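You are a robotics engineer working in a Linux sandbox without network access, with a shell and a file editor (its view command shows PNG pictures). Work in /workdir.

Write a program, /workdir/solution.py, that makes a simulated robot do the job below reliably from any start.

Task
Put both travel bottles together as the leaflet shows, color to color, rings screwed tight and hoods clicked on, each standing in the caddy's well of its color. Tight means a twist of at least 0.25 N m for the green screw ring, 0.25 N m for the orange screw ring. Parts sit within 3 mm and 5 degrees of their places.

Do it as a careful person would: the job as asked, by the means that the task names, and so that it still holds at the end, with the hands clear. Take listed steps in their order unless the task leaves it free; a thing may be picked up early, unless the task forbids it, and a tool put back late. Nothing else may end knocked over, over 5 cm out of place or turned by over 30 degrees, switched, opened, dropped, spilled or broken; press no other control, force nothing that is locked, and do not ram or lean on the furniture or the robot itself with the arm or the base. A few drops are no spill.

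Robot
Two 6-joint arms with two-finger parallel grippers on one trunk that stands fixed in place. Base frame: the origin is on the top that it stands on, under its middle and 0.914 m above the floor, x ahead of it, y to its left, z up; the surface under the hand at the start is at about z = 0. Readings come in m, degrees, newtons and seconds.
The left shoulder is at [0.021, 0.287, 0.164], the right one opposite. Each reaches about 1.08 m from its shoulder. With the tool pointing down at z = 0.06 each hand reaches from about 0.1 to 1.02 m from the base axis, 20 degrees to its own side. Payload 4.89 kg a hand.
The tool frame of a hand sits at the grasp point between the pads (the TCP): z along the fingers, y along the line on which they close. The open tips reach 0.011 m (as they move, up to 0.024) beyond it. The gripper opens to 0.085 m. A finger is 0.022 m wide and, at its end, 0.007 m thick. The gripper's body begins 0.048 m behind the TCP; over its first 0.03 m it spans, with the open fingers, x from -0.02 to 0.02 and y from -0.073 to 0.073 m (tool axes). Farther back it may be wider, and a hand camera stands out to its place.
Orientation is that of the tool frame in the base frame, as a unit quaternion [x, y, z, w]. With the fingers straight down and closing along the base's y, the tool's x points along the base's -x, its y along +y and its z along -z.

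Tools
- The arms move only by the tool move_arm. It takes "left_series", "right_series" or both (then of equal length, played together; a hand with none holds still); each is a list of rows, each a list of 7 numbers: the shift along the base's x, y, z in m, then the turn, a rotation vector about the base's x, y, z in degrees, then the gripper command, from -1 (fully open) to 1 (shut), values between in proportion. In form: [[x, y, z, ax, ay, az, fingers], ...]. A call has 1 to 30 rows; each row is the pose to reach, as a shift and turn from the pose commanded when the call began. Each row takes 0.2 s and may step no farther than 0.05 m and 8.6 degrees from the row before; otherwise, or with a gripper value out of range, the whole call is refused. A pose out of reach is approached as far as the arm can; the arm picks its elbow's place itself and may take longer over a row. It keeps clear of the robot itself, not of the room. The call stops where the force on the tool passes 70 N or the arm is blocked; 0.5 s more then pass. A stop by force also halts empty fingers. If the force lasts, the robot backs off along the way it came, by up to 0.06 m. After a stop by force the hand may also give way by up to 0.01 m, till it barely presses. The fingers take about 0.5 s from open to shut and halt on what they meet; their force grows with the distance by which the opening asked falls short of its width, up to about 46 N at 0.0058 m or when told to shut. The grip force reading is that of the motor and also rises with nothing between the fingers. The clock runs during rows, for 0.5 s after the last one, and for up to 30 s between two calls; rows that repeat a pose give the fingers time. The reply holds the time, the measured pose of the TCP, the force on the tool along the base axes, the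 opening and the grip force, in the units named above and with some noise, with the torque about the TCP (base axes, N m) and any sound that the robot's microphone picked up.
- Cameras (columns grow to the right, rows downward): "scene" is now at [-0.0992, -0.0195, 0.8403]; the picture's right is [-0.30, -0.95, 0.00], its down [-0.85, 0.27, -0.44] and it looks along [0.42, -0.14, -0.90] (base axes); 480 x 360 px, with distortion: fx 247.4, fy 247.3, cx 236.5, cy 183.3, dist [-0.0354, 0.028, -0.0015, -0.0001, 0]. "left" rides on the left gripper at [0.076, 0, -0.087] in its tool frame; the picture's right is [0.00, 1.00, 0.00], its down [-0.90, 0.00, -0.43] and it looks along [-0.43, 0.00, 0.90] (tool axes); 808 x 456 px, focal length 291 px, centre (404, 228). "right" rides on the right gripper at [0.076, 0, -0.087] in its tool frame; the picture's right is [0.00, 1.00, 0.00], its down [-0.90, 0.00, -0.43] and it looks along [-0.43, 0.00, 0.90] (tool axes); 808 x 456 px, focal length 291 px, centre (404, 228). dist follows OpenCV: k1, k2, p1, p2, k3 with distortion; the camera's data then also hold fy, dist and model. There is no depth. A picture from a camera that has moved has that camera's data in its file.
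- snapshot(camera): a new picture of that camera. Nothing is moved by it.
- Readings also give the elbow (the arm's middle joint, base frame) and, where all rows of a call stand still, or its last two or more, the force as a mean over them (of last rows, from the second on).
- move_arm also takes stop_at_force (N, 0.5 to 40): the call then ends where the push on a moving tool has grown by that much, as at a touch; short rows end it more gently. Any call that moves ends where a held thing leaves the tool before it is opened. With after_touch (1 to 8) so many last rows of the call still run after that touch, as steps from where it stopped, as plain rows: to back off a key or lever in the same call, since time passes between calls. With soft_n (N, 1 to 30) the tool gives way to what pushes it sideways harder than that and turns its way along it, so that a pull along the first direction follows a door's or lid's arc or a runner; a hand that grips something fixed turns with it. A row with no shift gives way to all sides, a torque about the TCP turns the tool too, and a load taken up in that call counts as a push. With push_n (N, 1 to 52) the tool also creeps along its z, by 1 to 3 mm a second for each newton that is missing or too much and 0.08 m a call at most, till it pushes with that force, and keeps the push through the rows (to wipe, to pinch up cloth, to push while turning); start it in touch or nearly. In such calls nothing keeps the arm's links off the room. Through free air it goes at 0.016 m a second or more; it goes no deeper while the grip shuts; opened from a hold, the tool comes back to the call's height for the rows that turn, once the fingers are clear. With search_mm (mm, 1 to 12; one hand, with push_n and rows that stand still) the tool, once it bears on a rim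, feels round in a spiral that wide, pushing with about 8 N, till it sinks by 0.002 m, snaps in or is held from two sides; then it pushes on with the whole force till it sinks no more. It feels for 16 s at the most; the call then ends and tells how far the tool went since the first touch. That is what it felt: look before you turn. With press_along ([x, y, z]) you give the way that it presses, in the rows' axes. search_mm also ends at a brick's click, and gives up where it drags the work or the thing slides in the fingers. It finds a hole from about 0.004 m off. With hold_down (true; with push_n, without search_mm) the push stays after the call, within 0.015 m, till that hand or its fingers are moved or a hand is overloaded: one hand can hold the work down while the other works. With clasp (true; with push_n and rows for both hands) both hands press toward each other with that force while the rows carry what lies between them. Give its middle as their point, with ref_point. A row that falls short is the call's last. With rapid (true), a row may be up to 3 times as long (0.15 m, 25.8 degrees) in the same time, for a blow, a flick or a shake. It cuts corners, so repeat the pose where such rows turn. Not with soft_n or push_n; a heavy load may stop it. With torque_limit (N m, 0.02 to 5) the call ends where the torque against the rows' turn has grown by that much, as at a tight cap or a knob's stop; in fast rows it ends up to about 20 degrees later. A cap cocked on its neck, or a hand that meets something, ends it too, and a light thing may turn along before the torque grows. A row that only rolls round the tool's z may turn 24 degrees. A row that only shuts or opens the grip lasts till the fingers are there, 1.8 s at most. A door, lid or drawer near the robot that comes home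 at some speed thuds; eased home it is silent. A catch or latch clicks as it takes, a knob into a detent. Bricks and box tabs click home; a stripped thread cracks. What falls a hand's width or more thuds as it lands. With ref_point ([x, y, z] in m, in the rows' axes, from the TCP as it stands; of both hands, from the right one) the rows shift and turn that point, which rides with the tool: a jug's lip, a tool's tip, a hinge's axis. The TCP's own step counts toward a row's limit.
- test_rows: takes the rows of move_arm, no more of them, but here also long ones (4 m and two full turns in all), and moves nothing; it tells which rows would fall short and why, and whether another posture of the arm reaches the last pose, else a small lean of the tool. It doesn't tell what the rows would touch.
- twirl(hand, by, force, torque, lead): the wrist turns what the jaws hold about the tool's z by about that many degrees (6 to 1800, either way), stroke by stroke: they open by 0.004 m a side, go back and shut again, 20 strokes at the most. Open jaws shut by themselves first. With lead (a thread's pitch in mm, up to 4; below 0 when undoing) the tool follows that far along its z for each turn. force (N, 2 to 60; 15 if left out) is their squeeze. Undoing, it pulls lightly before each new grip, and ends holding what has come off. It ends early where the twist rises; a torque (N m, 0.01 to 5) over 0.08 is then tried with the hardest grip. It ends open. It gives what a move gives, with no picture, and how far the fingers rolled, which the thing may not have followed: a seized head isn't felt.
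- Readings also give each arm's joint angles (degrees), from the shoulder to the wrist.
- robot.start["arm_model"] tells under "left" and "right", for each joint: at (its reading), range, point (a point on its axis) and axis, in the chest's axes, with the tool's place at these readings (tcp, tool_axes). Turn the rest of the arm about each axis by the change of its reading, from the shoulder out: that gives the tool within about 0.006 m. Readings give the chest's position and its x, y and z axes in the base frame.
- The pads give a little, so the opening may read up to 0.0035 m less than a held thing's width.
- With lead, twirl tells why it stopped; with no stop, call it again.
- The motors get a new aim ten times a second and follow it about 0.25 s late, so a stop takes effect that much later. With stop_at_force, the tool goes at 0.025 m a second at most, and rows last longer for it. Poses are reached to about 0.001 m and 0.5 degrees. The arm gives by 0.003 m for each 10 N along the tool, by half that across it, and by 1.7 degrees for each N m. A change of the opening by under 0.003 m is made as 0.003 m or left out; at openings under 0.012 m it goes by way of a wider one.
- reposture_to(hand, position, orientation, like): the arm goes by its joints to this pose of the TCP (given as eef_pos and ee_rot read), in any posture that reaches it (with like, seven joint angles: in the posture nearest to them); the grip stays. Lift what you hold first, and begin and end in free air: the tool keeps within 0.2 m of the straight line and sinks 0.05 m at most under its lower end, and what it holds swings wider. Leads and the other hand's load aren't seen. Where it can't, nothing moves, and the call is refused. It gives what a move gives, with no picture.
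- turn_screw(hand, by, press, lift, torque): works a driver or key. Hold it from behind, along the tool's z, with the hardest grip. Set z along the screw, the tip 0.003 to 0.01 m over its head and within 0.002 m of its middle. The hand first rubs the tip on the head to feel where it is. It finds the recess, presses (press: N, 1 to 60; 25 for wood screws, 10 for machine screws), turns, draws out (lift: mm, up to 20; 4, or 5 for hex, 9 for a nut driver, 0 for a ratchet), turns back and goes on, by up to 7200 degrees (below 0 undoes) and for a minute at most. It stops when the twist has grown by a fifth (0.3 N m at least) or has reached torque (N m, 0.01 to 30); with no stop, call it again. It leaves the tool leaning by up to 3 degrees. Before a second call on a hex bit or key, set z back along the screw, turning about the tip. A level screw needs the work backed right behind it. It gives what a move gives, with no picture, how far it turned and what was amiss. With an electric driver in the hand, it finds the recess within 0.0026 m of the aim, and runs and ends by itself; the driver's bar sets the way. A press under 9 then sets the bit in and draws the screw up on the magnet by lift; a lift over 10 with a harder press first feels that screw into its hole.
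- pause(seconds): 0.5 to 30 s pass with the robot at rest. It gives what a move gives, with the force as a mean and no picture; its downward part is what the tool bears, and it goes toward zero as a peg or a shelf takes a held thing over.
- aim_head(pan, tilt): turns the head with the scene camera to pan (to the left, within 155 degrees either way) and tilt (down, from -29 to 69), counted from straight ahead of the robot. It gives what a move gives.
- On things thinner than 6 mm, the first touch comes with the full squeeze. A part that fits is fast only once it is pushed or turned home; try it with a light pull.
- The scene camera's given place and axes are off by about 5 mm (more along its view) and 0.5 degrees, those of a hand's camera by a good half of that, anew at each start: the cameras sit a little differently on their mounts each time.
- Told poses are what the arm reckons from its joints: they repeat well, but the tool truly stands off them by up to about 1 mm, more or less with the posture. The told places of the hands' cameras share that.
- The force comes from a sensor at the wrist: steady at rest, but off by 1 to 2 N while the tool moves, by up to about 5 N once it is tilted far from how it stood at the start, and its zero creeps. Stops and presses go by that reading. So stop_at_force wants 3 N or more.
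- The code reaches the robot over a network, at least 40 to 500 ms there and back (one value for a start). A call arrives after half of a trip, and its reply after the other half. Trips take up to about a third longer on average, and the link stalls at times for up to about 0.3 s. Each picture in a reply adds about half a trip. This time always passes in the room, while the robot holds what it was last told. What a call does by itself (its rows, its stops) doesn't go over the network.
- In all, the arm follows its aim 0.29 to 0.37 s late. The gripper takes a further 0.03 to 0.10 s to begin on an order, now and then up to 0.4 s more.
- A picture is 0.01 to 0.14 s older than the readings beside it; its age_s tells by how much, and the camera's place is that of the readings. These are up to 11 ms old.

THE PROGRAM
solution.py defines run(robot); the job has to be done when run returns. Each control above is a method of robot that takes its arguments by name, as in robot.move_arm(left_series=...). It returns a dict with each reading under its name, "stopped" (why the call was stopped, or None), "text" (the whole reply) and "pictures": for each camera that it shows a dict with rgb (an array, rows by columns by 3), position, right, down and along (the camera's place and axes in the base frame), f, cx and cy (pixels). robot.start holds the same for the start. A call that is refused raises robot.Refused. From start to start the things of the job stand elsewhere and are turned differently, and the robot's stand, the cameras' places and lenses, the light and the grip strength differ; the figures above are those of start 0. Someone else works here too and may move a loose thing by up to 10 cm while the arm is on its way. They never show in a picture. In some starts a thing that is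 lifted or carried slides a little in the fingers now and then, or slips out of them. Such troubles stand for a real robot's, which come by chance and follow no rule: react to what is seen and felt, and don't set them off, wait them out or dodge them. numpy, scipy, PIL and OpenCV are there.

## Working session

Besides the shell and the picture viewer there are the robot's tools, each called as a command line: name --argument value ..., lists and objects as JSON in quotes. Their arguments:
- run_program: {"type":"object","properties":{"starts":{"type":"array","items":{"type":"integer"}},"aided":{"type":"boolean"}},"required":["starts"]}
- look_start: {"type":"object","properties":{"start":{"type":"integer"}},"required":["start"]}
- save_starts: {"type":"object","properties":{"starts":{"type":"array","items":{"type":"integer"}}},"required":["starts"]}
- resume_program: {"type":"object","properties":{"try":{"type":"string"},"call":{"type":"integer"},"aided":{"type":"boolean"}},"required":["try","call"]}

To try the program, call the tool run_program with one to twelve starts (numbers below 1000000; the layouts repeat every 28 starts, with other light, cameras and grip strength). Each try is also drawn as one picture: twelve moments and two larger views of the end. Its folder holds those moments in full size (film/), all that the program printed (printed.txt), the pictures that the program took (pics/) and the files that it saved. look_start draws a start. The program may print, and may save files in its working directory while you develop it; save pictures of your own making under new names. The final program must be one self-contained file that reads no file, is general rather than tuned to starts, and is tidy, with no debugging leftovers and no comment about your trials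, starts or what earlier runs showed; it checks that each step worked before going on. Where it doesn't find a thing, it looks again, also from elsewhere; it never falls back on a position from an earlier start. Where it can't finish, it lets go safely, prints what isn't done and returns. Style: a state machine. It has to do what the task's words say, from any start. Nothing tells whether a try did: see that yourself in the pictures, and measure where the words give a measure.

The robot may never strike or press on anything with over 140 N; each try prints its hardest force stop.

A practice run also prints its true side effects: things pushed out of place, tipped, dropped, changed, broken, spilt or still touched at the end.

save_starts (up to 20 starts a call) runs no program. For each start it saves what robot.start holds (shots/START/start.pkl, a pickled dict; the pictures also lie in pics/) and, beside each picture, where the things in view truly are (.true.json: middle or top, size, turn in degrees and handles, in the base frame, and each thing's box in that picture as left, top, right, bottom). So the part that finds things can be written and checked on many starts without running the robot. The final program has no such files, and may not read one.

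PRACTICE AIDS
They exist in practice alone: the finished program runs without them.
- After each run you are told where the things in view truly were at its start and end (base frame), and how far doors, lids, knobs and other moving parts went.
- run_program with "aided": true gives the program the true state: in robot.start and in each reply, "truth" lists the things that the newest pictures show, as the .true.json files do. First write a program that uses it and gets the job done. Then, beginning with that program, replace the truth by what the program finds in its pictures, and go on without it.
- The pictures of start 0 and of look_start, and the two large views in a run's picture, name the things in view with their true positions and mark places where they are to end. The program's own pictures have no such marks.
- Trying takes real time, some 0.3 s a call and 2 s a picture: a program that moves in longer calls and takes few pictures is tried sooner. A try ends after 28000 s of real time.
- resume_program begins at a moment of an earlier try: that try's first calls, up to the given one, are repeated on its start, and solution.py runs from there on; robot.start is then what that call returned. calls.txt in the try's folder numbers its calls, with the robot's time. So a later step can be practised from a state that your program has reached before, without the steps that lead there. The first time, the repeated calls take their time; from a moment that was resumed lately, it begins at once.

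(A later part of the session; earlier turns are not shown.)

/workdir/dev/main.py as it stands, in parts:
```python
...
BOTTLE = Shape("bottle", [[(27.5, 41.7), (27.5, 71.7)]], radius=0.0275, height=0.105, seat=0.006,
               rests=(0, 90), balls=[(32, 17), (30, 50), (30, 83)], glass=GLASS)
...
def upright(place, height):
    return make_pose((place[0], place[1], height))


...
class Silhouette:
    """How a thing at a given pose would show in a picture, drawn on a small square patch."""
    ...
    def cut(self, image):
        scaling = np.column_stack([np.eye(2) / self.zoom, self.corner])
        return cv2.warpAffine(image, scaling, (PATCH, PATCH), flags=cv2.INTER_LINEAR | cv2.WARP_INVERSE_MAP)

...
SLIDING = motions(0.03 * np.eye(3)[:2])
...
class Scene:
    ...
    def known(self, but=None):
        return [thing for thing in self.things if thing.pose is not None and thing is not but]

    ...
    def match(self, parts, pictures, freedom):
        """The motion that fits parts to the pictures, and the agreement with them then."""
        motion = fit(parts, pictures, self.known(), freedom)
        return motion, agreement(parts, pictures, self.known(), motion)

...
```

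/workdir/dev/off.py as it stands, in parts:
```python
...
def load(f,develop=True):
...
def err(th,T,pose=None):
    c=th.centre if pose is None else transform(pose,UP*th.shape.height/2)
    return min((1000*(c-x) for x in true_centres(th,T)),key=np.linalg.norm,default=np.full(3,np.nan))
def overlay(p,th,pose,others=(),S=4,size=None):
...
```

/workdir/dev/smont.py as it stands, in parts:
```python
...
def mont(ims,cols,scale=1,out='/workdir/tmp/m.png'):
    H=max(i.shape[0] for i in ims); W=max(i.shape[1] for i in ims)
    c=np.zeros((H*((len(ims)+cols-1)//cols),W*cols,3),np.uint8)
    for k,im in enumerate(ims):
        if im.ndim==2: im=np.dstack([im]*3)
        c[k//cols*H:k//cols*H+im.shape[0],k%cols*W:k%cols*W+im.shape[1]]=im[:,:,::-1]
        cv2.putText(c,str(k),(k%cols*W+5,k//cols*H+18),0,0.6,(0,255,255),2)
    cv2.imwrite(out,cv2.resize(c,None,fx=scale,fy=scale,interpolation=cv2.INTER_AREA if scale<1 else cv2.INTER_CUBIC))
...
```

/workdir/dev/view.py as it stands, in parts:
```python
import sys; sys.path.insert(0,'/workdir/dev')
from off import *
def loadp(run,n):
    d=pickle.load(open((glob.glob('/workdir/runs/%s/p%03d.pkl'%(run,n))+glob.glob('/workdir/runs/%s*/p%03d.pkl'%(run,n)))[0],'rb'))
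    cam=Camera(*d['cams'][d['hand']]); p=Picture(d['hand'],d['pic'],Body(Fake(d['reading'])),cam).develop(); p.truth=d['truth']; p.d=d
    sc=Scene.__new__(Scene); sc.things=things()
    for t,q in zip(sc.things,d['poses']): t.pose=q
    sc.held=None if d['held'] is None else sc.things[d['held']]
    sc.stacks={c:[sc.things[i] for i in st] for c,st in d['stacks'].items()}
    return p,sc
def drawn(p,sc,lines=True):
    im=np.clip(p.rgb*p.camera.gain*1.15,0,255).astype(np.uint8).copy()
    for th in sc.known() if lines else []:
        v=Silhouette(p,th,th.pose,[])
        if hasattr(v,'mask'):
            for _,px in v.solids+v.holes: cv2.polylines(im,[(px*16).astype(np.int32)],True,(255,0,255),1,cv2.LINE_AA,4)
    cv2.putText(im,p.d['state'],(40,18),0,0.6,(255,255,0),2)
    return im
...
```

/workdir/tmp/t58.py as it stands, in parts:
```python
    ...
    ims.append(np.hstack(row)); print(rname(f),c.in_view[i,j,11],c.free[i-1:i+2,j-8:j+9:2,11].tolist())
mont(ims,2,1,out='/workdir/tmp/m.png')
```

```bash
cd /workdir; grep -n 'orange bottle' runs/025_start17/log.txt | head -3; awk '/APPROACH #10[0-9]/,/SEAT #114/' runs/025_start17/log.txt | cut -c1-200; echo; grep -v '^   #' runs/025_start19/log.txt | grep -B4 -A3 TROUBLE | sed -n 1,40p | cut -c1-160
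cat > tmp/t61.py <<'EOF'
import sys,pickle,glob,numpy as np
run,key=sys.argv[1:3]; last=None
for f in sorted(glob.glob('/workdir/runs/%s/p*.pkl'%run))[:int(sys.argv[3])]:
    d=pickle.load(open(f,'rb')); t=[t for t in d['truth'] or [] if key in t['name'] and 'centre' in t]
    s=' '.join(str(np.round(x['centre'],3))+str(x.get('tilt')) for x in t)
    print(f[-8:-4],d['state'],d['hand'],np.round(np.delete(d['reading']['left_joint angles'],2)),s)
EOF
python3 tmp/t61.py 025_start16 'orange travel' 34
```

```text
50:   search orange bottle  0.65 335.1 13.3 52.5 tilt 0
58:   search orange bottle  0.97 232.7 420.2 27.5 tilt 90
95:   orange bottle 232.7 420.2 27.5 tilt 90 left lean 45 tries 2  park -18.0 cost 3.6
APPROACH #101 real 303
   orange bottle 232.7 420.2 27.5 tilt 90 left lean 45 tries 2  park -18.0 cost 3.6
   #102 t209 r n16 [135.4 -600.8 223.9]  -> 462.0 -462.2 388.8 F -1.6 0.7 -0.6 Tz 0.08 w 70.4 g 0 q6 -14
   #103 t211 l n8 [-217.2 -21.0 -245.3]  -> 244.8 442.2 143.2 F 0.9 0.0 -2.7 Tz -0.06 w 80.2 g 0 q6 2
   #104 t213 l n1 [-0.1 -0.2 -29.9]  -> 244.2 441.2 114.0 F 1.5 -0.6 -2.1 Tz -0.14 w 80.2 g 0 q6 2
   pic 43 #105
   fit  orange bottle dof 3 score 0.93 moved 0.3 0.4 0.0 foot 0.0 0.5 0.0 tilt 90.0 ERR -0.1 -0.4 -0.5 tilt 90 yaw -29.0
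GRASP #105 real 311
   #106 t214 l n1 [0.5 0.4 -0.1]  -> 244.3 441.2 114.0 F 1.1 -0.9 -2.3 Tz -0.13 w 80.2 g 0 q6 2
   #107 t219 l n17 [0.1 0.1 -80.1] {'stop_at_force': 6.0} -> 245.0 442.0 33.4 F 0.9 -0.4 -2.4 Tz -0.08 w 80.2 g 0 q6 2
   pic 44 #108
   fit  orange bottle dof 3 score 0.95 moved -0.1 -0.0 0.0 foot -0.0 -0.0 0.0 tilt 90.0 ERR -0.1 -0.4 -0.5 tilt 90 yaw -29.0
   #109 t220 l n1 [-0.1 -0.1 0.1] {'stop_at_force': 6.0} -> 245.0 442.0 33.4 F 1.2 -0.6 -2.4 Tz -0.12 w 80.2 g 0 q6 2
   #110 t222 l n2 [0.0 0.0 0.0]  -> 244.9 442.1 33.5 F 1.2 -0.4 -2.1 Tz -0.11 w 53.7 g 18 q6 2
   #111 t224 l n6 [-0.0 -0.1 80.1]  -> 245.2 442.7 113.9 F 4.6 4.0 -7.2 Tz -0.16 w 53.0 g 18 q6 2
   pic 45 #112
   fit  orange bottle dof 3 score 0.30 moved -1.6 -3.3 -1.7 foot -1.6 -3.3 -1.7 tilt 89.2 ERR -2.3 -5.0 7.9 tilt 48 yaw -98.0
CARRY #112 real 325
   #113 t229 l n16 [144.7 -341.4 232.4]  -> 389.5 100.2 346.1 F -0.1 -0.8 -0.9 Tz 0.03 w 53.0 g 17 q6 31
   #114 t232 l n7 [-59.5 -68.3 -183.0]  -> 329.8 32.0 163.9 F -0.5 -0.6 1.3 Tz 0.05 w 53.0 g 17 q6 75
SEAT #114 real 338

   pic 43 #119
   fit  blue vent dof 3 score 0.77 moved -0.4 -0.8 -0.5 foot -0.4 -0.8 -0.5 tilt 0.2 ERR -0.3 -0.3 0.2 tilt 0 yaw -151.0
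   fit  blue vent dof 2 score 0.78 moved -0.7 -0.0 0.0 foot -0.7 -0.0 0.0 tilt 0.2 ERR -0.6 0.5 0.7 tilt 0 yaw -151.0
   fit well orange bottle dof 2 score -1.00 moved 0.0 0.0 0.0 foot 0.0 0.0 0.0 tilt 0.0 ERR 1.8 0.6 -0.5 tilt 0 yaw 112.0
TROUBLE the orange well is not where it was
RECOVER #119 real 301
CHOOSE #119 real 301
SEARCH #119 real 301
--
   pic 50 #136
   fit  blue vent dof 3 score 0.64 moved -1.0 1.7 -0.2 foot -1.0 1.7 -0.2 tilt 0.2 ERR -1.4 1.3 0.2 tilt 0 yaw 29.0
   fit  blue vent dof 2 score 0.64 moved -0.9 1.5 -0.0 foot -0.9 1.5 -0.0 tilt 0.2 ERR -1.4 1.1 0.4 tilt 0 yaw 29.0
   fit well orange bottle dof 2 score -1.00 moved 0.0 0.0 0.0 foot 0.0 0.0 0.0 tilt 0.0 ERR 0.4 1.0 -0.5 tilt 0 yaw 112.0
TROUBLE the orange well is not where it was
RECOVER #136 real 351
CHOOSE #136 real 351
SEARCH #136 real 351
--
   pic 57 #154
   fit  blue vent dof 3 score 0.77 moved -0.4 0.4 -0.2 foot -0.4 0.4 -0.2 tilt 0.4 ERR 0.2 -0.1 -0.2 tilt 0 yaw -141.0
   fit  blue vent dof 2 score 0.77 moved -0.6 0.7 0.0 foot -0.6 0.7 0.0 tilt 0.4 ERR 0.0 0.2 0.0 tilt 0 yaw -141.0
   fit well orange bottle dof 2 score -1.00 moved 0.0 0.0 0.0 foot 0.0 0.0 0.0 tilt 0.0 ERR 0.6 1.0 -0.5 tilt 0 yaw 112.0
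TROUBLE the orange well is not where it was
RECOVER #154 real 407
CHOOSE #154 real 407
SEARCH #154 real 407
--
   pic 64 #172
   fit  blue vent dof 3 score 0.76 moved -0.6 1.1 -0.5 foot -0.6 1.1 -0.5 tilt 0.3 ERR -2.0 1.2 -0.6 tilt 1 yaw 99.0
   fit  blue vent dof 2 score 0.77 moved 0.6 1.0 0.0 foot 0.6 1.0 0.0 tilt 0.3 ERR -0.8 1.2 -0.1 tilt 1 yaw 99.0
   fit well orange bottle dof 2 score -1.00 moved 0.0 0.0 0.0 foot 0.0 0.0 0.0 tilt 0.0 ERR 0.3 1.4 -0.5 tilt 0 yaw 112.0
TROUBLE the orange well is not where it was
RECOVER #172 real 461
CHOOSE #172 real 461
SEARCH #172 real 461
--
   pic 71 #191
   fit  blue vent dof 3 score 0.66 moved -1.7 1.3 -0.3 foot -1.7 1.3 -0.3 tilt 0.1 ERR -1.5 1.2 -0.4 tilt 0 yaw 19.0
   fit  blue vent dof 2 score 0.66 moved -1.6 0.9 -0.0 foot -1.6 0.9 -0.0 tilt 0.1 ERR -1.4 0.9 -0.0 tilt 0 yaw 19.0
   fit well orange bottle dof 2 score -1.00 moved 0.0 0.0 0.0 foot 0.0 0.0 0.0 tilt 0.0 ERR 0.3 1.1 -0.5 tilt 0 yaw 112.0
p001 survey left [ 3.  8. 88. 96. 90.  3.] [0.214 0.335 0.053]0
p002 survey right [ 3.  8. 88. 96. 90.  3.] [0.214 0.335 0.053]0
p003 survey left [  2.  10.  72.  44. 102. -14.] [0.214 0.335 0.053]0
p004 survey right [  2.  10.  72.  44. 102. -14.] [0.214 0.335 0.053]0
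p005 survey left [-18.  10.  72.  44. 102. -14.] [0.214 0.335 0.053]0
p006 survey left [11. 39. 32. 40. 84. 10.] [0.214 0.335 0.053]0
p007 survey left [40. 18. 67. 51. 78. 17.] [0.214 0.335 0.053]0
p008 survey left [ 33. -11. 101.  75. 111. -54.] [0.214 0.335 0.053]0
p009 survey left [ 32. -26. 108.  85.  92.  32.] [0.214 0.335 0.053]0
p010 survey left [-23. -24. 108.  70.  75.  46.] [0.214 0.335 0.053]0
p011 survey right [-18.  10.  72.  44. 102. -14.] [0.214 0.335 0.053]0
p012 survey right [-18.  10.  72.  44. 102. -14.] [0.214 0.335 0.053]0
p013 survey right [-18.  10.  72.  44. 102. -14.] [0.214 0.335 0.053]0
p014 survey right [-18.  10.  72.  44. 102. -14.] [0.214 0.335 0.053]0
p015 survey right [-18.  10.  72.  44. 102. -14.] [0.214 0.335 0.053]0
p016 survey right [-18.  10.  72.  44. 102. -14.] [0.214 0.335 0.053]0
p017 survey right [-18.  10.  72.  44. 102. -14.] [0.214 0.335 0.053]0
p018 survey right [-18.  10.  72.  44. 102. -14.] [0.214 0.335 0.053]0
p019 survey right [-18.  10.  72.  44. 102. -14.] [0.214 0.335 0.053]0
p020 survey right [-18.  10.  72.  44. 102. -14.] [0.214 0.335 0.053]0
p021 survey left [-35.  19.  63.  48. 112. -28.] [0.214 0.335 0.053]0
p022 survey left [ -53.  -30.  110.   82.   94. -123.] [0.282 0.357 0.028]90
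p023 survey left [  -3.   17.   67.   84.   90. -148.] [0.282 0.357 0.028]90
p024 survey left [  20.   26.   58.   94.   95. -155.] [0.282 0.357 0.028]90
p025 approach left [ 54.  25.  88. 113.  90.   4.] [0.282 0.357 0.028]90
p026 search left [-18.   8.  75.  45. 104. -18.] [0.282 0.357 0.028]90
p027 search left [ 9. 37. 36. 43. 82. 14.] [0.282 0.357 0.028]90
p028 search left [40. 18. 67. 52. 76. 22.] [0.282 0.357 0.028]90
p029 search left [ 33. -11. 100.  72. 109. -48.] [0.282 0.357 0.028]90
p030 search left [ 36. -26. 107.  86.  92.  30.] [0.282 0.357 0.028]90
p031 search left [-26. -26. 109.  69.  75.  47.] [0.282 0.357 0.028]90
p032 search right [-18.  10.  72.  44. 102. -14.] [0.282 0.357 0.028]90
p033 search right [-18.  10.  72.  44. 102. -14.] [0.282 0.357 0.028]90
p034 search right [-18.  10.  72.  44. 102. -14.] [0.282 0.357 0.028]90
```

```bash
cd /workdir; grep -B24 -A14 'TROUBLE.*short of its' runs/025_start20/log.txt | cut -c1-190; echo ======;  grep -B30 -A16 'TROUBLE.*hood stopped' runs/025_start16/log.txt | cut -c1-190
cat > dev/moves.py <<'EOF'
"""True moves of parts while they were not in a hand."""
import sys,pickle,glob,numpy as np
for run in sorted(glob.glob('/workdir/runs/%s*'%sys.argv[1])):
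    last={}; out=[]
    for f in sorted(glob.glob(run+'/p*.pkl')):
        d=pickle.load(open(f,'rb')); held=d['held'] is not None
        for t in d['truth'] or []:
            if 'centre' not in t or not any(k in t['name'] for k in ('travel','ring','hood','caddy','stand','leaflet')): continue
            c=np.array(t['centre']); k=t['name']
            if k in last and c[2]<0.0555+0.2*('leaf' in k) and np.linalg.norm(c-last[k][0])>0.004: out.append('  %s %s %s: %s -> %s tilt %s (since %s)'%(f[-8:-4],d['state'],k,last[k][0].round(3),c.round(3),t.get('tilt'),last[k][1]))
            last[k]=(c,f[-8:-4])
    print(run.split('/')[-1]); print('\n'.join(out))
EOF
python3 dev/moves.py 025
```

```text
   #128 t234 r n4 [111.9 -10.9 -111.4]  -> 404.9 -4.2 108.2 F 0.2 0.1 0.4 Tz 0.01 w 59.5 g 0 q6 -14
   pic 45 #129
   fit  grey teat dof 2 score 0.80 moved 1.0 0.2 0.0 foot 1.0 0.2 0.0 tilt 0.0 ERR 0.3 1.0 0.0 tilt 0 yaw -107.0
GRASP #129 real 346
   #130 t236 r n1 [0.9 0.2 -0.0]  -> 405.7 -4.2 108.3 F 0.3 -0.1 0.8 Tz 0.01 w 59.5 g 0 q6 -14
   #131 t240 r n17 [-0.1 0.1 -80.1] {'stop_at_force': 6.0} -> 405.4 -4.0 28.0 F -0.3 0.3 0.5 Tz 0.03 w 59.5 g 0 q6 -14
   pic 46 #132
   fit  grey teat dof 2 score 0.82 moved -0.3 0.3 0.0 foot -0.3 0.3 0.0 tilt 0.0 ERR 0.1 1.3 0.0 tilt 0 yaw -107.0
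   #133 t241 r n1 [-0.3 0.3 0.0] {'stop_at_force': 6.0} -> 405.3 -4.0 28.0 F -0.3 0.2 0.3 Tz 0.03 w 59.5 g 0 q6 -14
   #134 t243 r n2 [0.0 0.0 0.0]  -> 405.3 -4.0 28.3 F -0.8 0.1 1.1 Tz 0.02 w 27.9 g 4 q6 -14
   #135 t245 r n6 [0.2 -0.1 80.0]  -> 404.9 -3.9 108.2 F 0.3 0.2 -0.5 Tz 0.01 w 27.9 g 4 q6 -14
   pic 47 #136
   fit  grey teat dof 3 score 0.79 moved -0.9 -0.0 0.1 foot -0.9 -0.0 0.1 tilt 0.0 ERR -0.2 1.4 -0.0 tilt 0 yaw -108.0
   fit  grey teat dof 2 score 0.79 moved -0.9 -0.0 0.0 foot -0.9 -0.0 0.0 tilt 0.0 ERR -0.2 1.4 -0.1 tilt 0 yaw -108.0
CARRY #136 real 360
   #137 t247 r n3 [0.1 -0.1 70.1]  -> 404.7 -4.4 177.6 F 0.3 -0.5 -0.5 Tz 0.00 w 27.9 g 4 q6 -14
   #138 t249 r n7 [-210.5 30.0 43.2]  -> 194.4 26.1 221.1 F 0.6 0.0 0.0 Tz 0.03 w 27.9 g 4 q6 -13
SEAT #138 real 366
   pic 48 #139
   fit  grey teat dof 3 score 0.77 moved -0.2 -0.7 0.5 foot -0.2 -0.7 0.5 tilt 0.1 ERR 0.1 0.2 0.3 tilt 0 yaw -88.0
   fit  grey teat dof 2 score 0.78 moved 0.0 -0.4 -0.0 foot 0.0 -0.4 -0.0 tilt 0.1 ERR 0.3 0.6 -0.2 tilt 0 yaw -88.0
   fit well+bottle blue vent dof 2 score 0.97 moved 0.3 -0.1 0.0 foot 0.3 -0.1 0.0 tilt 0.0 ERR -0.2 0.6 0.5 tilt 0 yaw 84.0
   #140 t250 r n1 [0.3 0.2 0.1]  -> 195.3 26.8 221.2 F 0.4 0.4 0.0 Tz 0.02 w 27.9 g 4 q6 -14
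   #141 t254 r n15 [-0.1 -0.2 -74.0] {'stop_at_force': 6.0} -> 195.5 26.5 147.7 F -0.2 0.3 0.4 Tz 0.03 w 30.4 g 12 q6 -14 stopped in row 15 (right hand): the held thing left the tool; the co
TROUBLE the grey teat stopped 6 mm short of its place
RECOVER #141 real 374
   #142 t256 r n5 [-0.6 -0.4 73.6]  -> 195.1 26.2 221.2 F 0.3 0.1 -0.8 Tz 0.02 w 31.3 g 17 q6 -14
CHOOSE #142 real 377
CARRY #142 real 377
   #143 t258 r n3 [-0.3 0.3 0.0]  -> 194.1 26.1 221.1 F 0.2 -0.1 -0.7 Tz 0.02 w 31.3 g 17 q6 -33
SEAT #143 real 379
   pic 49 #144
   fit  grey teat dof 3 score 0.83 moved 0.7 -1.1 4.6 foot 0.7 -1.1 4.6 tilt 0.2 ERR -0.1 -2.8 4.4 tilt 6 yaw -68.0
   fit  grey teat dof 2 score 0.82 moved 0.3 1.2 -0.0 foot 0.3 1.2 -0.0 tilt 0.2 ERR -0.5 -0.6 -0.2 tilt 6 yaw -68.0
   fit well+bottle blue vent dof 2 score 0.98 moved 0.1 -0.1 0.0 foot 0.1 -0.1 0.0 tilt 0.0 ERR -0.1 0.6 0.5 tilt 0 yaw 84.0
   #145 t259 r n1 [0.0 -1.1 0.0]  -> 194.1 25.1 220.9 F 0.3 0.1 -0.5 Tz 0.02 w 31.3 g 17 q6 -33
   #146 t263 r n15 [0.1 0.0 -73.9] {'stop_at_force': 6.0} -> 194.4 25.5 147.5 F 0.1 0.6 0.0 Tz 0.04 w 31.3 g 18 q6 -33
   #147 t264 r n4 [0.0 -0.1 -6.1] {'stop_at_force': 6.0} -> 194.4 25.6 141.9 F -0.6 0.1 1.4 Tz 0.03 w 31.3 g 17 q6 -33
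   #148 t266 r n2 [0.0 0.0 0.0]  -> 194.4 24.6 140.9 F -0.3 -0.1 -0.4 Tz 0.03 w 43.7 g 0 q6 -34
======
   #556 t978 r n9 [137.0 -176.1 -27.4]  -> 385.0 -317.8 342.0 F -0.3 0.9 -0.7 Tz -0.05 w 84.7 g 0 q6 46
   search green hood  0.90 425.8 -341.0 29.2 tilt 90
CHOOSE #557 real 1427
APPROACH #557 real 1429
   green hood 425.8 -341.0 29.2 tilt 90 left lean 60 tries 2  park -18.0 cost 4.0
   #558 t983 r n9 [77.1 -144.6 47.0]  -> 462.0 -463.0 388.4 F -0.9 0.9 -0.9 Tz -0.01 w 84.7 g 0 q6 -14
   #559 t989 l n18 [242.8 -493.9 -66.2]  -> 704.0 -31.4 322.4 F 0.4 0.4 0.8 Tz -0.03 w 82.1 g 0 q6 -106
   #560 t992 l n11 [-277.9 -309.9 -205.6]  -> 425.4 -341.7 116.5 F 0.5 0.1 1.1 Tz -0.04 w 82.1 g 0 q6 -152
   pic 188 #561
   fit  green hood dof 3 score 0.94 moved 1.3 0.4 0.0 foot 2.5 3.0 0.0 tilt 90.0 ERR 1.1 -0.5 1.2 tilt 108 yaw -32.0
GRASP #561 real 1439
   #562 t993 l n1 [1.6 0.6 0.2]  -> 427.8 -340.0 117.1 F 0.6 -0.2 1.1 Tz 0.00 w 82.1 g 0 q6 -146
   #563 t996 l n16 [-0.0 -0.2 -80.0] {'stop_at_force': 6.0} -> 427.8 -340.5 37.2 F 0.2 -0.1 1.1 Tz 0.01 w 82.1 g 0 q6 -146
   pic 189 #564
   fit  green hood dof 3 score 0.91 moved 1.5 -0.9 0.0 foot 1.4 -1.2 0.0 tilt 90.0 ERR 2.6 -1.5 1.2 tilt 108 yaw -32.0
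   #565 t998 l n1 [1.5 -1.0 -0.0] {'stop_at_force': 6.0} -> 429.0 -342.1 37.3 F 0.4 0.4 1.2 Tz -0.02 w 82.1 g 0 q6 -147
   #566 t1000 l n2 [0.0 0.0 0.0]  -> 428.9 -341.7 37.9 F 0.3 0.5 3.9 Tz 0.01 w 55.2 g 15 q6 -147
   #567 t1002 l n6 [-1.4 1.0 79.8]  -> 427.8 -340.8 117.0 F 0.6 -0.2 0.5 Tz -0.02 w 55.2 g 15 q6 -146
   pic 190 #568
   fit  green hood dof 3 score 0.92 moved 0.2 -1.6 -4.9 foot 0.2 -1.6 -4.9 tilt 89.9 ERR 2.7 -2.1 -2.6 tilt 108 yaw -37.0
CARRY #568 real 1451
   #569 t1005 l n11 [-203.6 284.1 123.3]  -> 223.8 -56.4 240.2 F -0.4 0.5 -1.4 Tz 0.03 w 55.2 g 15 q6 -132
   #570 t1007 l n9 [105.8 201.7 -27.9]  -> 330.0 145.3 212.6 F -0.6 -0.5 -0.7 Tz 0.07 w 55.2 g 15 q6 -130
SEAT #570 real 1459
   pic 191 #571
   fit  green hood dof 3 score 0.88 moved -2.0 -1.0 0.7 foot -2.0 -1.0 0.7 tilt 0.2 ERR -1.1 -4.3 -2.2 tilt 18 yaw -95.0
   fit  green hood dof 2 score 0.86 moved -1.6 0.1 -0.0 foot -1.6 0.1 -0.0 tilt 0.2 ERR -0.8 -3.2 -2.9 tilt 18 yaw -95.0
   fit well+bottle green ring dof 2 score 0.95 moved 1.0 0.2 0.0 foot 1.0 0.2 0.0 tilt 0.0 ERR -0.4 -1.4 -0.5 tilt 0 yaw 153.0
   #572 t1008 l n1 [2.6 0.0 -0.0]  -> 332.6 144.9 212.3 F -1.0 0.0 -0.5 Tz 0.12 w 55.2 g 15 q6 -129
   #573 t1012 l n15 [-0.1 0.1 -74.0] {'stop_at_force': 6.0} -> 333.1 145.2 149.6 F -0.7 -0.4 -0.7 Tz 0.07 w 58.7 g 41 q6 -129 stopped in row 15 (left hand): the force on the tool changed by 
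TROUBLE the green hood stopped 17 mm short of its place
RECOVER #573 real 1469
   #574 t1014 l n5 [-0.7 -0.1 62.9]  -> 332.1 145.1 212.7 F -0.6 -0.2 -1.0 Tz 0.06 w 58.7 g 41 q6 -130
CHOOSE #574 real 1471
CARRY #574 real 1471
   #575 t1017 l n7 [11.7 -70.3 135.8]  -> 343.7 73.5 347.8 F 0.2 -0.3 0.0 Tz 0.01 w 58.7 g 41 q6 -80
   #576 t1020 l n12 [-27.9 59.8 -135.7]  -> 315.4 133.9 212.4 F 0.9 -1.3 1.8 Tz 0.18 w 58.7 g 41 q6 21
SEAT #576 real 1480
   pic 192 #577
   fit  green hood dof 3 score 0.86 moved -5.8 0.2 2.9 foot -5.8 0.2 2.9 tilt 0.6 ERR -0.9 -0.6 -1.1 tilt 11 yaw -4.0
   fit  green hood dof 2 score 0.81 moved -6.9 0.3 0.0 foot -6.9 0.3 0.0 tilt 0.6 ERR -1.9 -0.5 -3.9 tilt 11 yaw -4.0
   fit well+bottle green ring dof 2 score 0.94 moved 0.9 0.7 0.0 foot 0.9 0.7 0.0 tilt 0.0 ERR 0.5 -0.7 -0.5 tilt 0 yaw 153.0
   #578 t1021 l n1 [7.9 0.4 -0.0]  -> 323.4 134.3 211.9 F 0.1 -0.8 1.5 Tz 0.12 w 58.7 g 42 q6 20
   #579 t1025 l n15 [0.1 0.1 -73.9] {'stop_at_force': 6.0} -> 323.9 134.8 138.2 F 0.8 -0.8 1.8 Tz 0.12 w 58.7 g 41 q6 20
   #580 t1026 l n3 [-0.0 -0.0 -5.9] {'stop_at_force': 6.0} -> 324.2 134.5 132.8 F 2.2 -1.5 4.7 Tz 0.16 w 58.7 g 40 q6 20
   #581 t1028 l n2 [0.0 0.0 0.0]  -> 324.1 134.6 132.0 F 0.7 -0.8 2.0 Tz 0.12 w 71.5 g 0 q6 20
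   #582 t1030 l n6 [-0.2 0.1 80.0]  -> 323.4 135.1 212.7 F 0.7 -0.8 1.8 Tz 0.10 w 71.5 g 0 q6 20
025_start1
  p023 survey orange travel bottle: [0.237 0.357 0.058] -> [0.22  0.342 0.053] tilt 0 (since p022)
  p027 search green travel bottle: [0.17  0.049 0.053] -> [0.155 0.049 0.053] tilt 0 (since p026)
025_start13
  p025 approach green travel bottle: [0.291 0.107 0.053] -> [0.245 0.149 0.053] tilt 0 (since p024)
  p026 search green travel bottle: [0.245 0.149 0.053] -> [0.237 0.157 0.053] tilt 0 (since p025)
  p078 search green bottle hood: [ 0.499 -0.262  0.028] -> [ 0.5   -0.258  0.028] tilt 0 (since p077)
025_start16
  p022 survey orange travel bottle: [0.214 0.335 0.053] -> [0.282 0.357 0.028] tilt 90 (since p021)
  p082 search orange travel bottle: [0.339 0.035 0.137] -> [ 0.293 -0.153  0.053] tilt 0 (since p081)
  p182 search green bottle hood: [ 0.313 -0.294  0.108] -> [ 0.424 -0.345  0.028] tilt 108 (since p181)
  p183 search green bottle hood: [ 0.424 -0.345  0.028] -> [ 0.426 -0.34   0.028] tilt 108 (since p182)
025_start17
  p022 survey orange travel bottle: [0.2   0.361 0.053] -> [0.234 0.422 0.028] tilt 90 (since p021)
  p025 approach green travel bottle: [ 0.316 -0.289  0.053] -> [ 0.229 -0.309  0.053] tilt 0 (since p024)
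  p048 search orange travel bottle: [0.328 0.036 0.137] -> [ 0.277 -0.38   0.028] tilt 90 (since p047)
025_start19

025_start2

025_start20

025_start22
  p023 survey orange travel bottle: [0.206 0.394 0.058] -> [0.19  0.376 0.053] tilt 0 (since p022)
025_start23

025_start27
```

```bash
cd /workdir; cat > tmp/t62.py <<'EOF'
import sys; sys.path.insert(0,'/workdir/dev')
from view import *
L=[]
for run in sorted(glob.glob('/workdir/runs/02[245]_*')):
    for f in sorted(glob.glob(run+'/p*.pkl'))[18:90]:
        d=pickle.load(open(f,'rb'))
        if d['state'] not in('approach','grasp','seat','verify') or not d['truth']: continue
        if min(len(s) for s in d['stacks'].values())>1: break
        p,sc=loadp(run.split('/')[-1],int(f[-7:-4])); tcp=p.tool[:3,3]
        th=min([t for t in sc.known() if t.shape is BOTTLE],key=lambda t:np.linalg.norm((t.centre-tcp)[:2]))
        if d['state']=='verify': th.pose=upright(min((s[0].centre for s in sc.stacks.values()),key=lambda c:np.linalg.norm((c-tcp)[:2])),0.006)
        e=err(th,p.truth)
        if not np.linalg.norm(e)<5 or th.tilt>1: continue
        m,s=sc.match([th],[p],SLIDING); L.append((s or 0,run.split('/')[-1],int(f[-7:-4]),d['state'],th.colour,m@th.pose))
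L.sort(key=lambda x:x[0]); pickle.dump(L,open('/workdir/tmp/bottles.pkl','wb')); print(len(L)); print([(round(x[0],2),)+x[1:5] for x in L[:24]])
ims=[]
for s,run,n,state,c,pose in L[:10]:
    p,sc=loadp(run,n); th=[t for t in sc.things if t.shape is BOTTLE and t.colour==c][0]; th.pose=pose
    ims.append(overlay(p,th,pose,sc.known(),3)); v=Silhouette(p,th,pose,sc.known())
    t=np.clip(0.02*v.cut(v.tone)-0.4,0,1); im=np.dstack([t*255,v.mask*120+v.doubtful*60,(~v.visible)*200]).astype(np.uint8); ims.append(cv2.resize(im,None,fx=3,fy=3,interpolation=cv2.INTER_NEAREST))
mont(ims,6,1,out='/workdir/tmp/m.png')
EOF
OMP_NUM_THREADS=1 python3 tmp/t62.py
```

```text
318
[(0, '022_start1', 40, 'approach', 'orange'), (0, '022_start6', 24, 'approach', 'orange'), (0, '022_start6', 25, 'grasp', 'orange'), (0, '022_start6', 26, 'grasp', 'orange'), (0, '022_start6', 27, 'seat', 'orange'), (0, '022_start6', 28, 'verify', 'orange'), (np.float64(0.26), '022_start5', 20, 'grasp', 'green'), (np.float64(0.29), '022_start5', 19, 'grasp', 'green'), (np.float64(0.38), '022_start1', 19, 'approach', 'green'), (np.float64(0.41), '022_start1', 42, 'grasp', 'orange'), (np.float64(0.42), '025_start16', 25, 'approach', 'green'), (np.float64(0.43), '025_start16', 38, 'approach', 'green'), (np.float64(0.44), '024_start16', 46, 'approach', 'green'), (np.float64(0.44), '024_start21', 55, 'approach', 'green'), (np.float64(0.45), '025_start23', 25, 'approach', 'green'), (np.float64(0.45), '022_start1', 41, 'grasp', 'orange'), (np.float64(0.48), '024_start21', 25, 'approach', 'green'), (np.float64(0.5), '024_start21', 36, 'approach', 'green'), (np.float64(0.52), '022_start7', 19, 'approach', 'green'), (np.float64(0.52), '022_start3', 28, 'approach', 'green'), (np.float64(0.52), '024_start16', 25, 'approach',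 'green'), (np.float64(0.54), '022_start19', 19, 'approach', 'green'), (np.float64(0.55), '022_start9', 19, 'approach', 'green'), (np.float64(0.55), '025_start19', 25, 'approach', 'green')]
```

View /workdir/tmp/m.png

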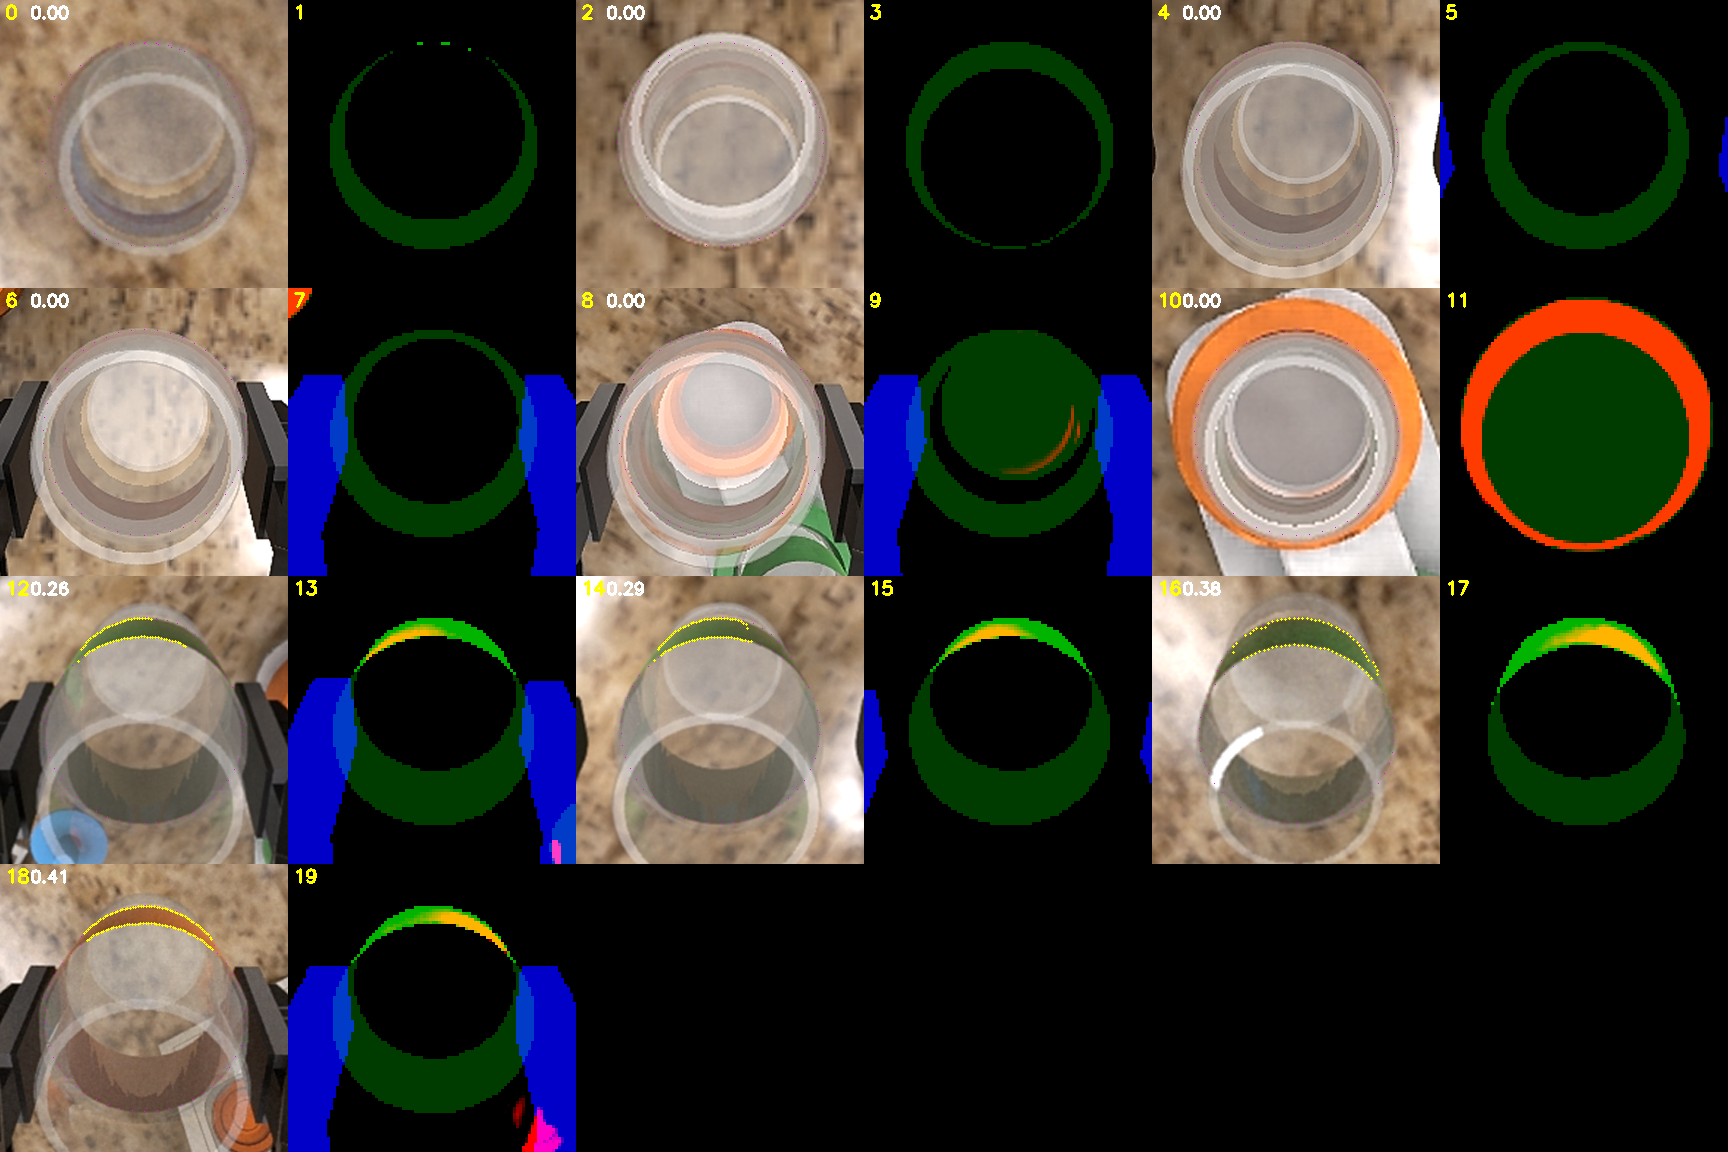

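```bash
cd /workdir; cat > tmp/t63.py <<'EOF'
import sys; sys.path.insert(0,'/workdir/dev')
from view import *
ims=[]
for run,n in (('025_start16',66),('025_start16',67),('025_start19',43),('025_start19',50),('025_start16',191),('025_start17',45)):
    p,sc=loadp(run,n); im=drawn(p,sc); im[p.robot_depth==0]//=2; ims.append(im)
mont(ims,2,1,out='/workdir/tmp/m.png')
EOF
OMP_NUM_THREADS=1 python3 tmp/t63.py
```

```text
(no output)
```

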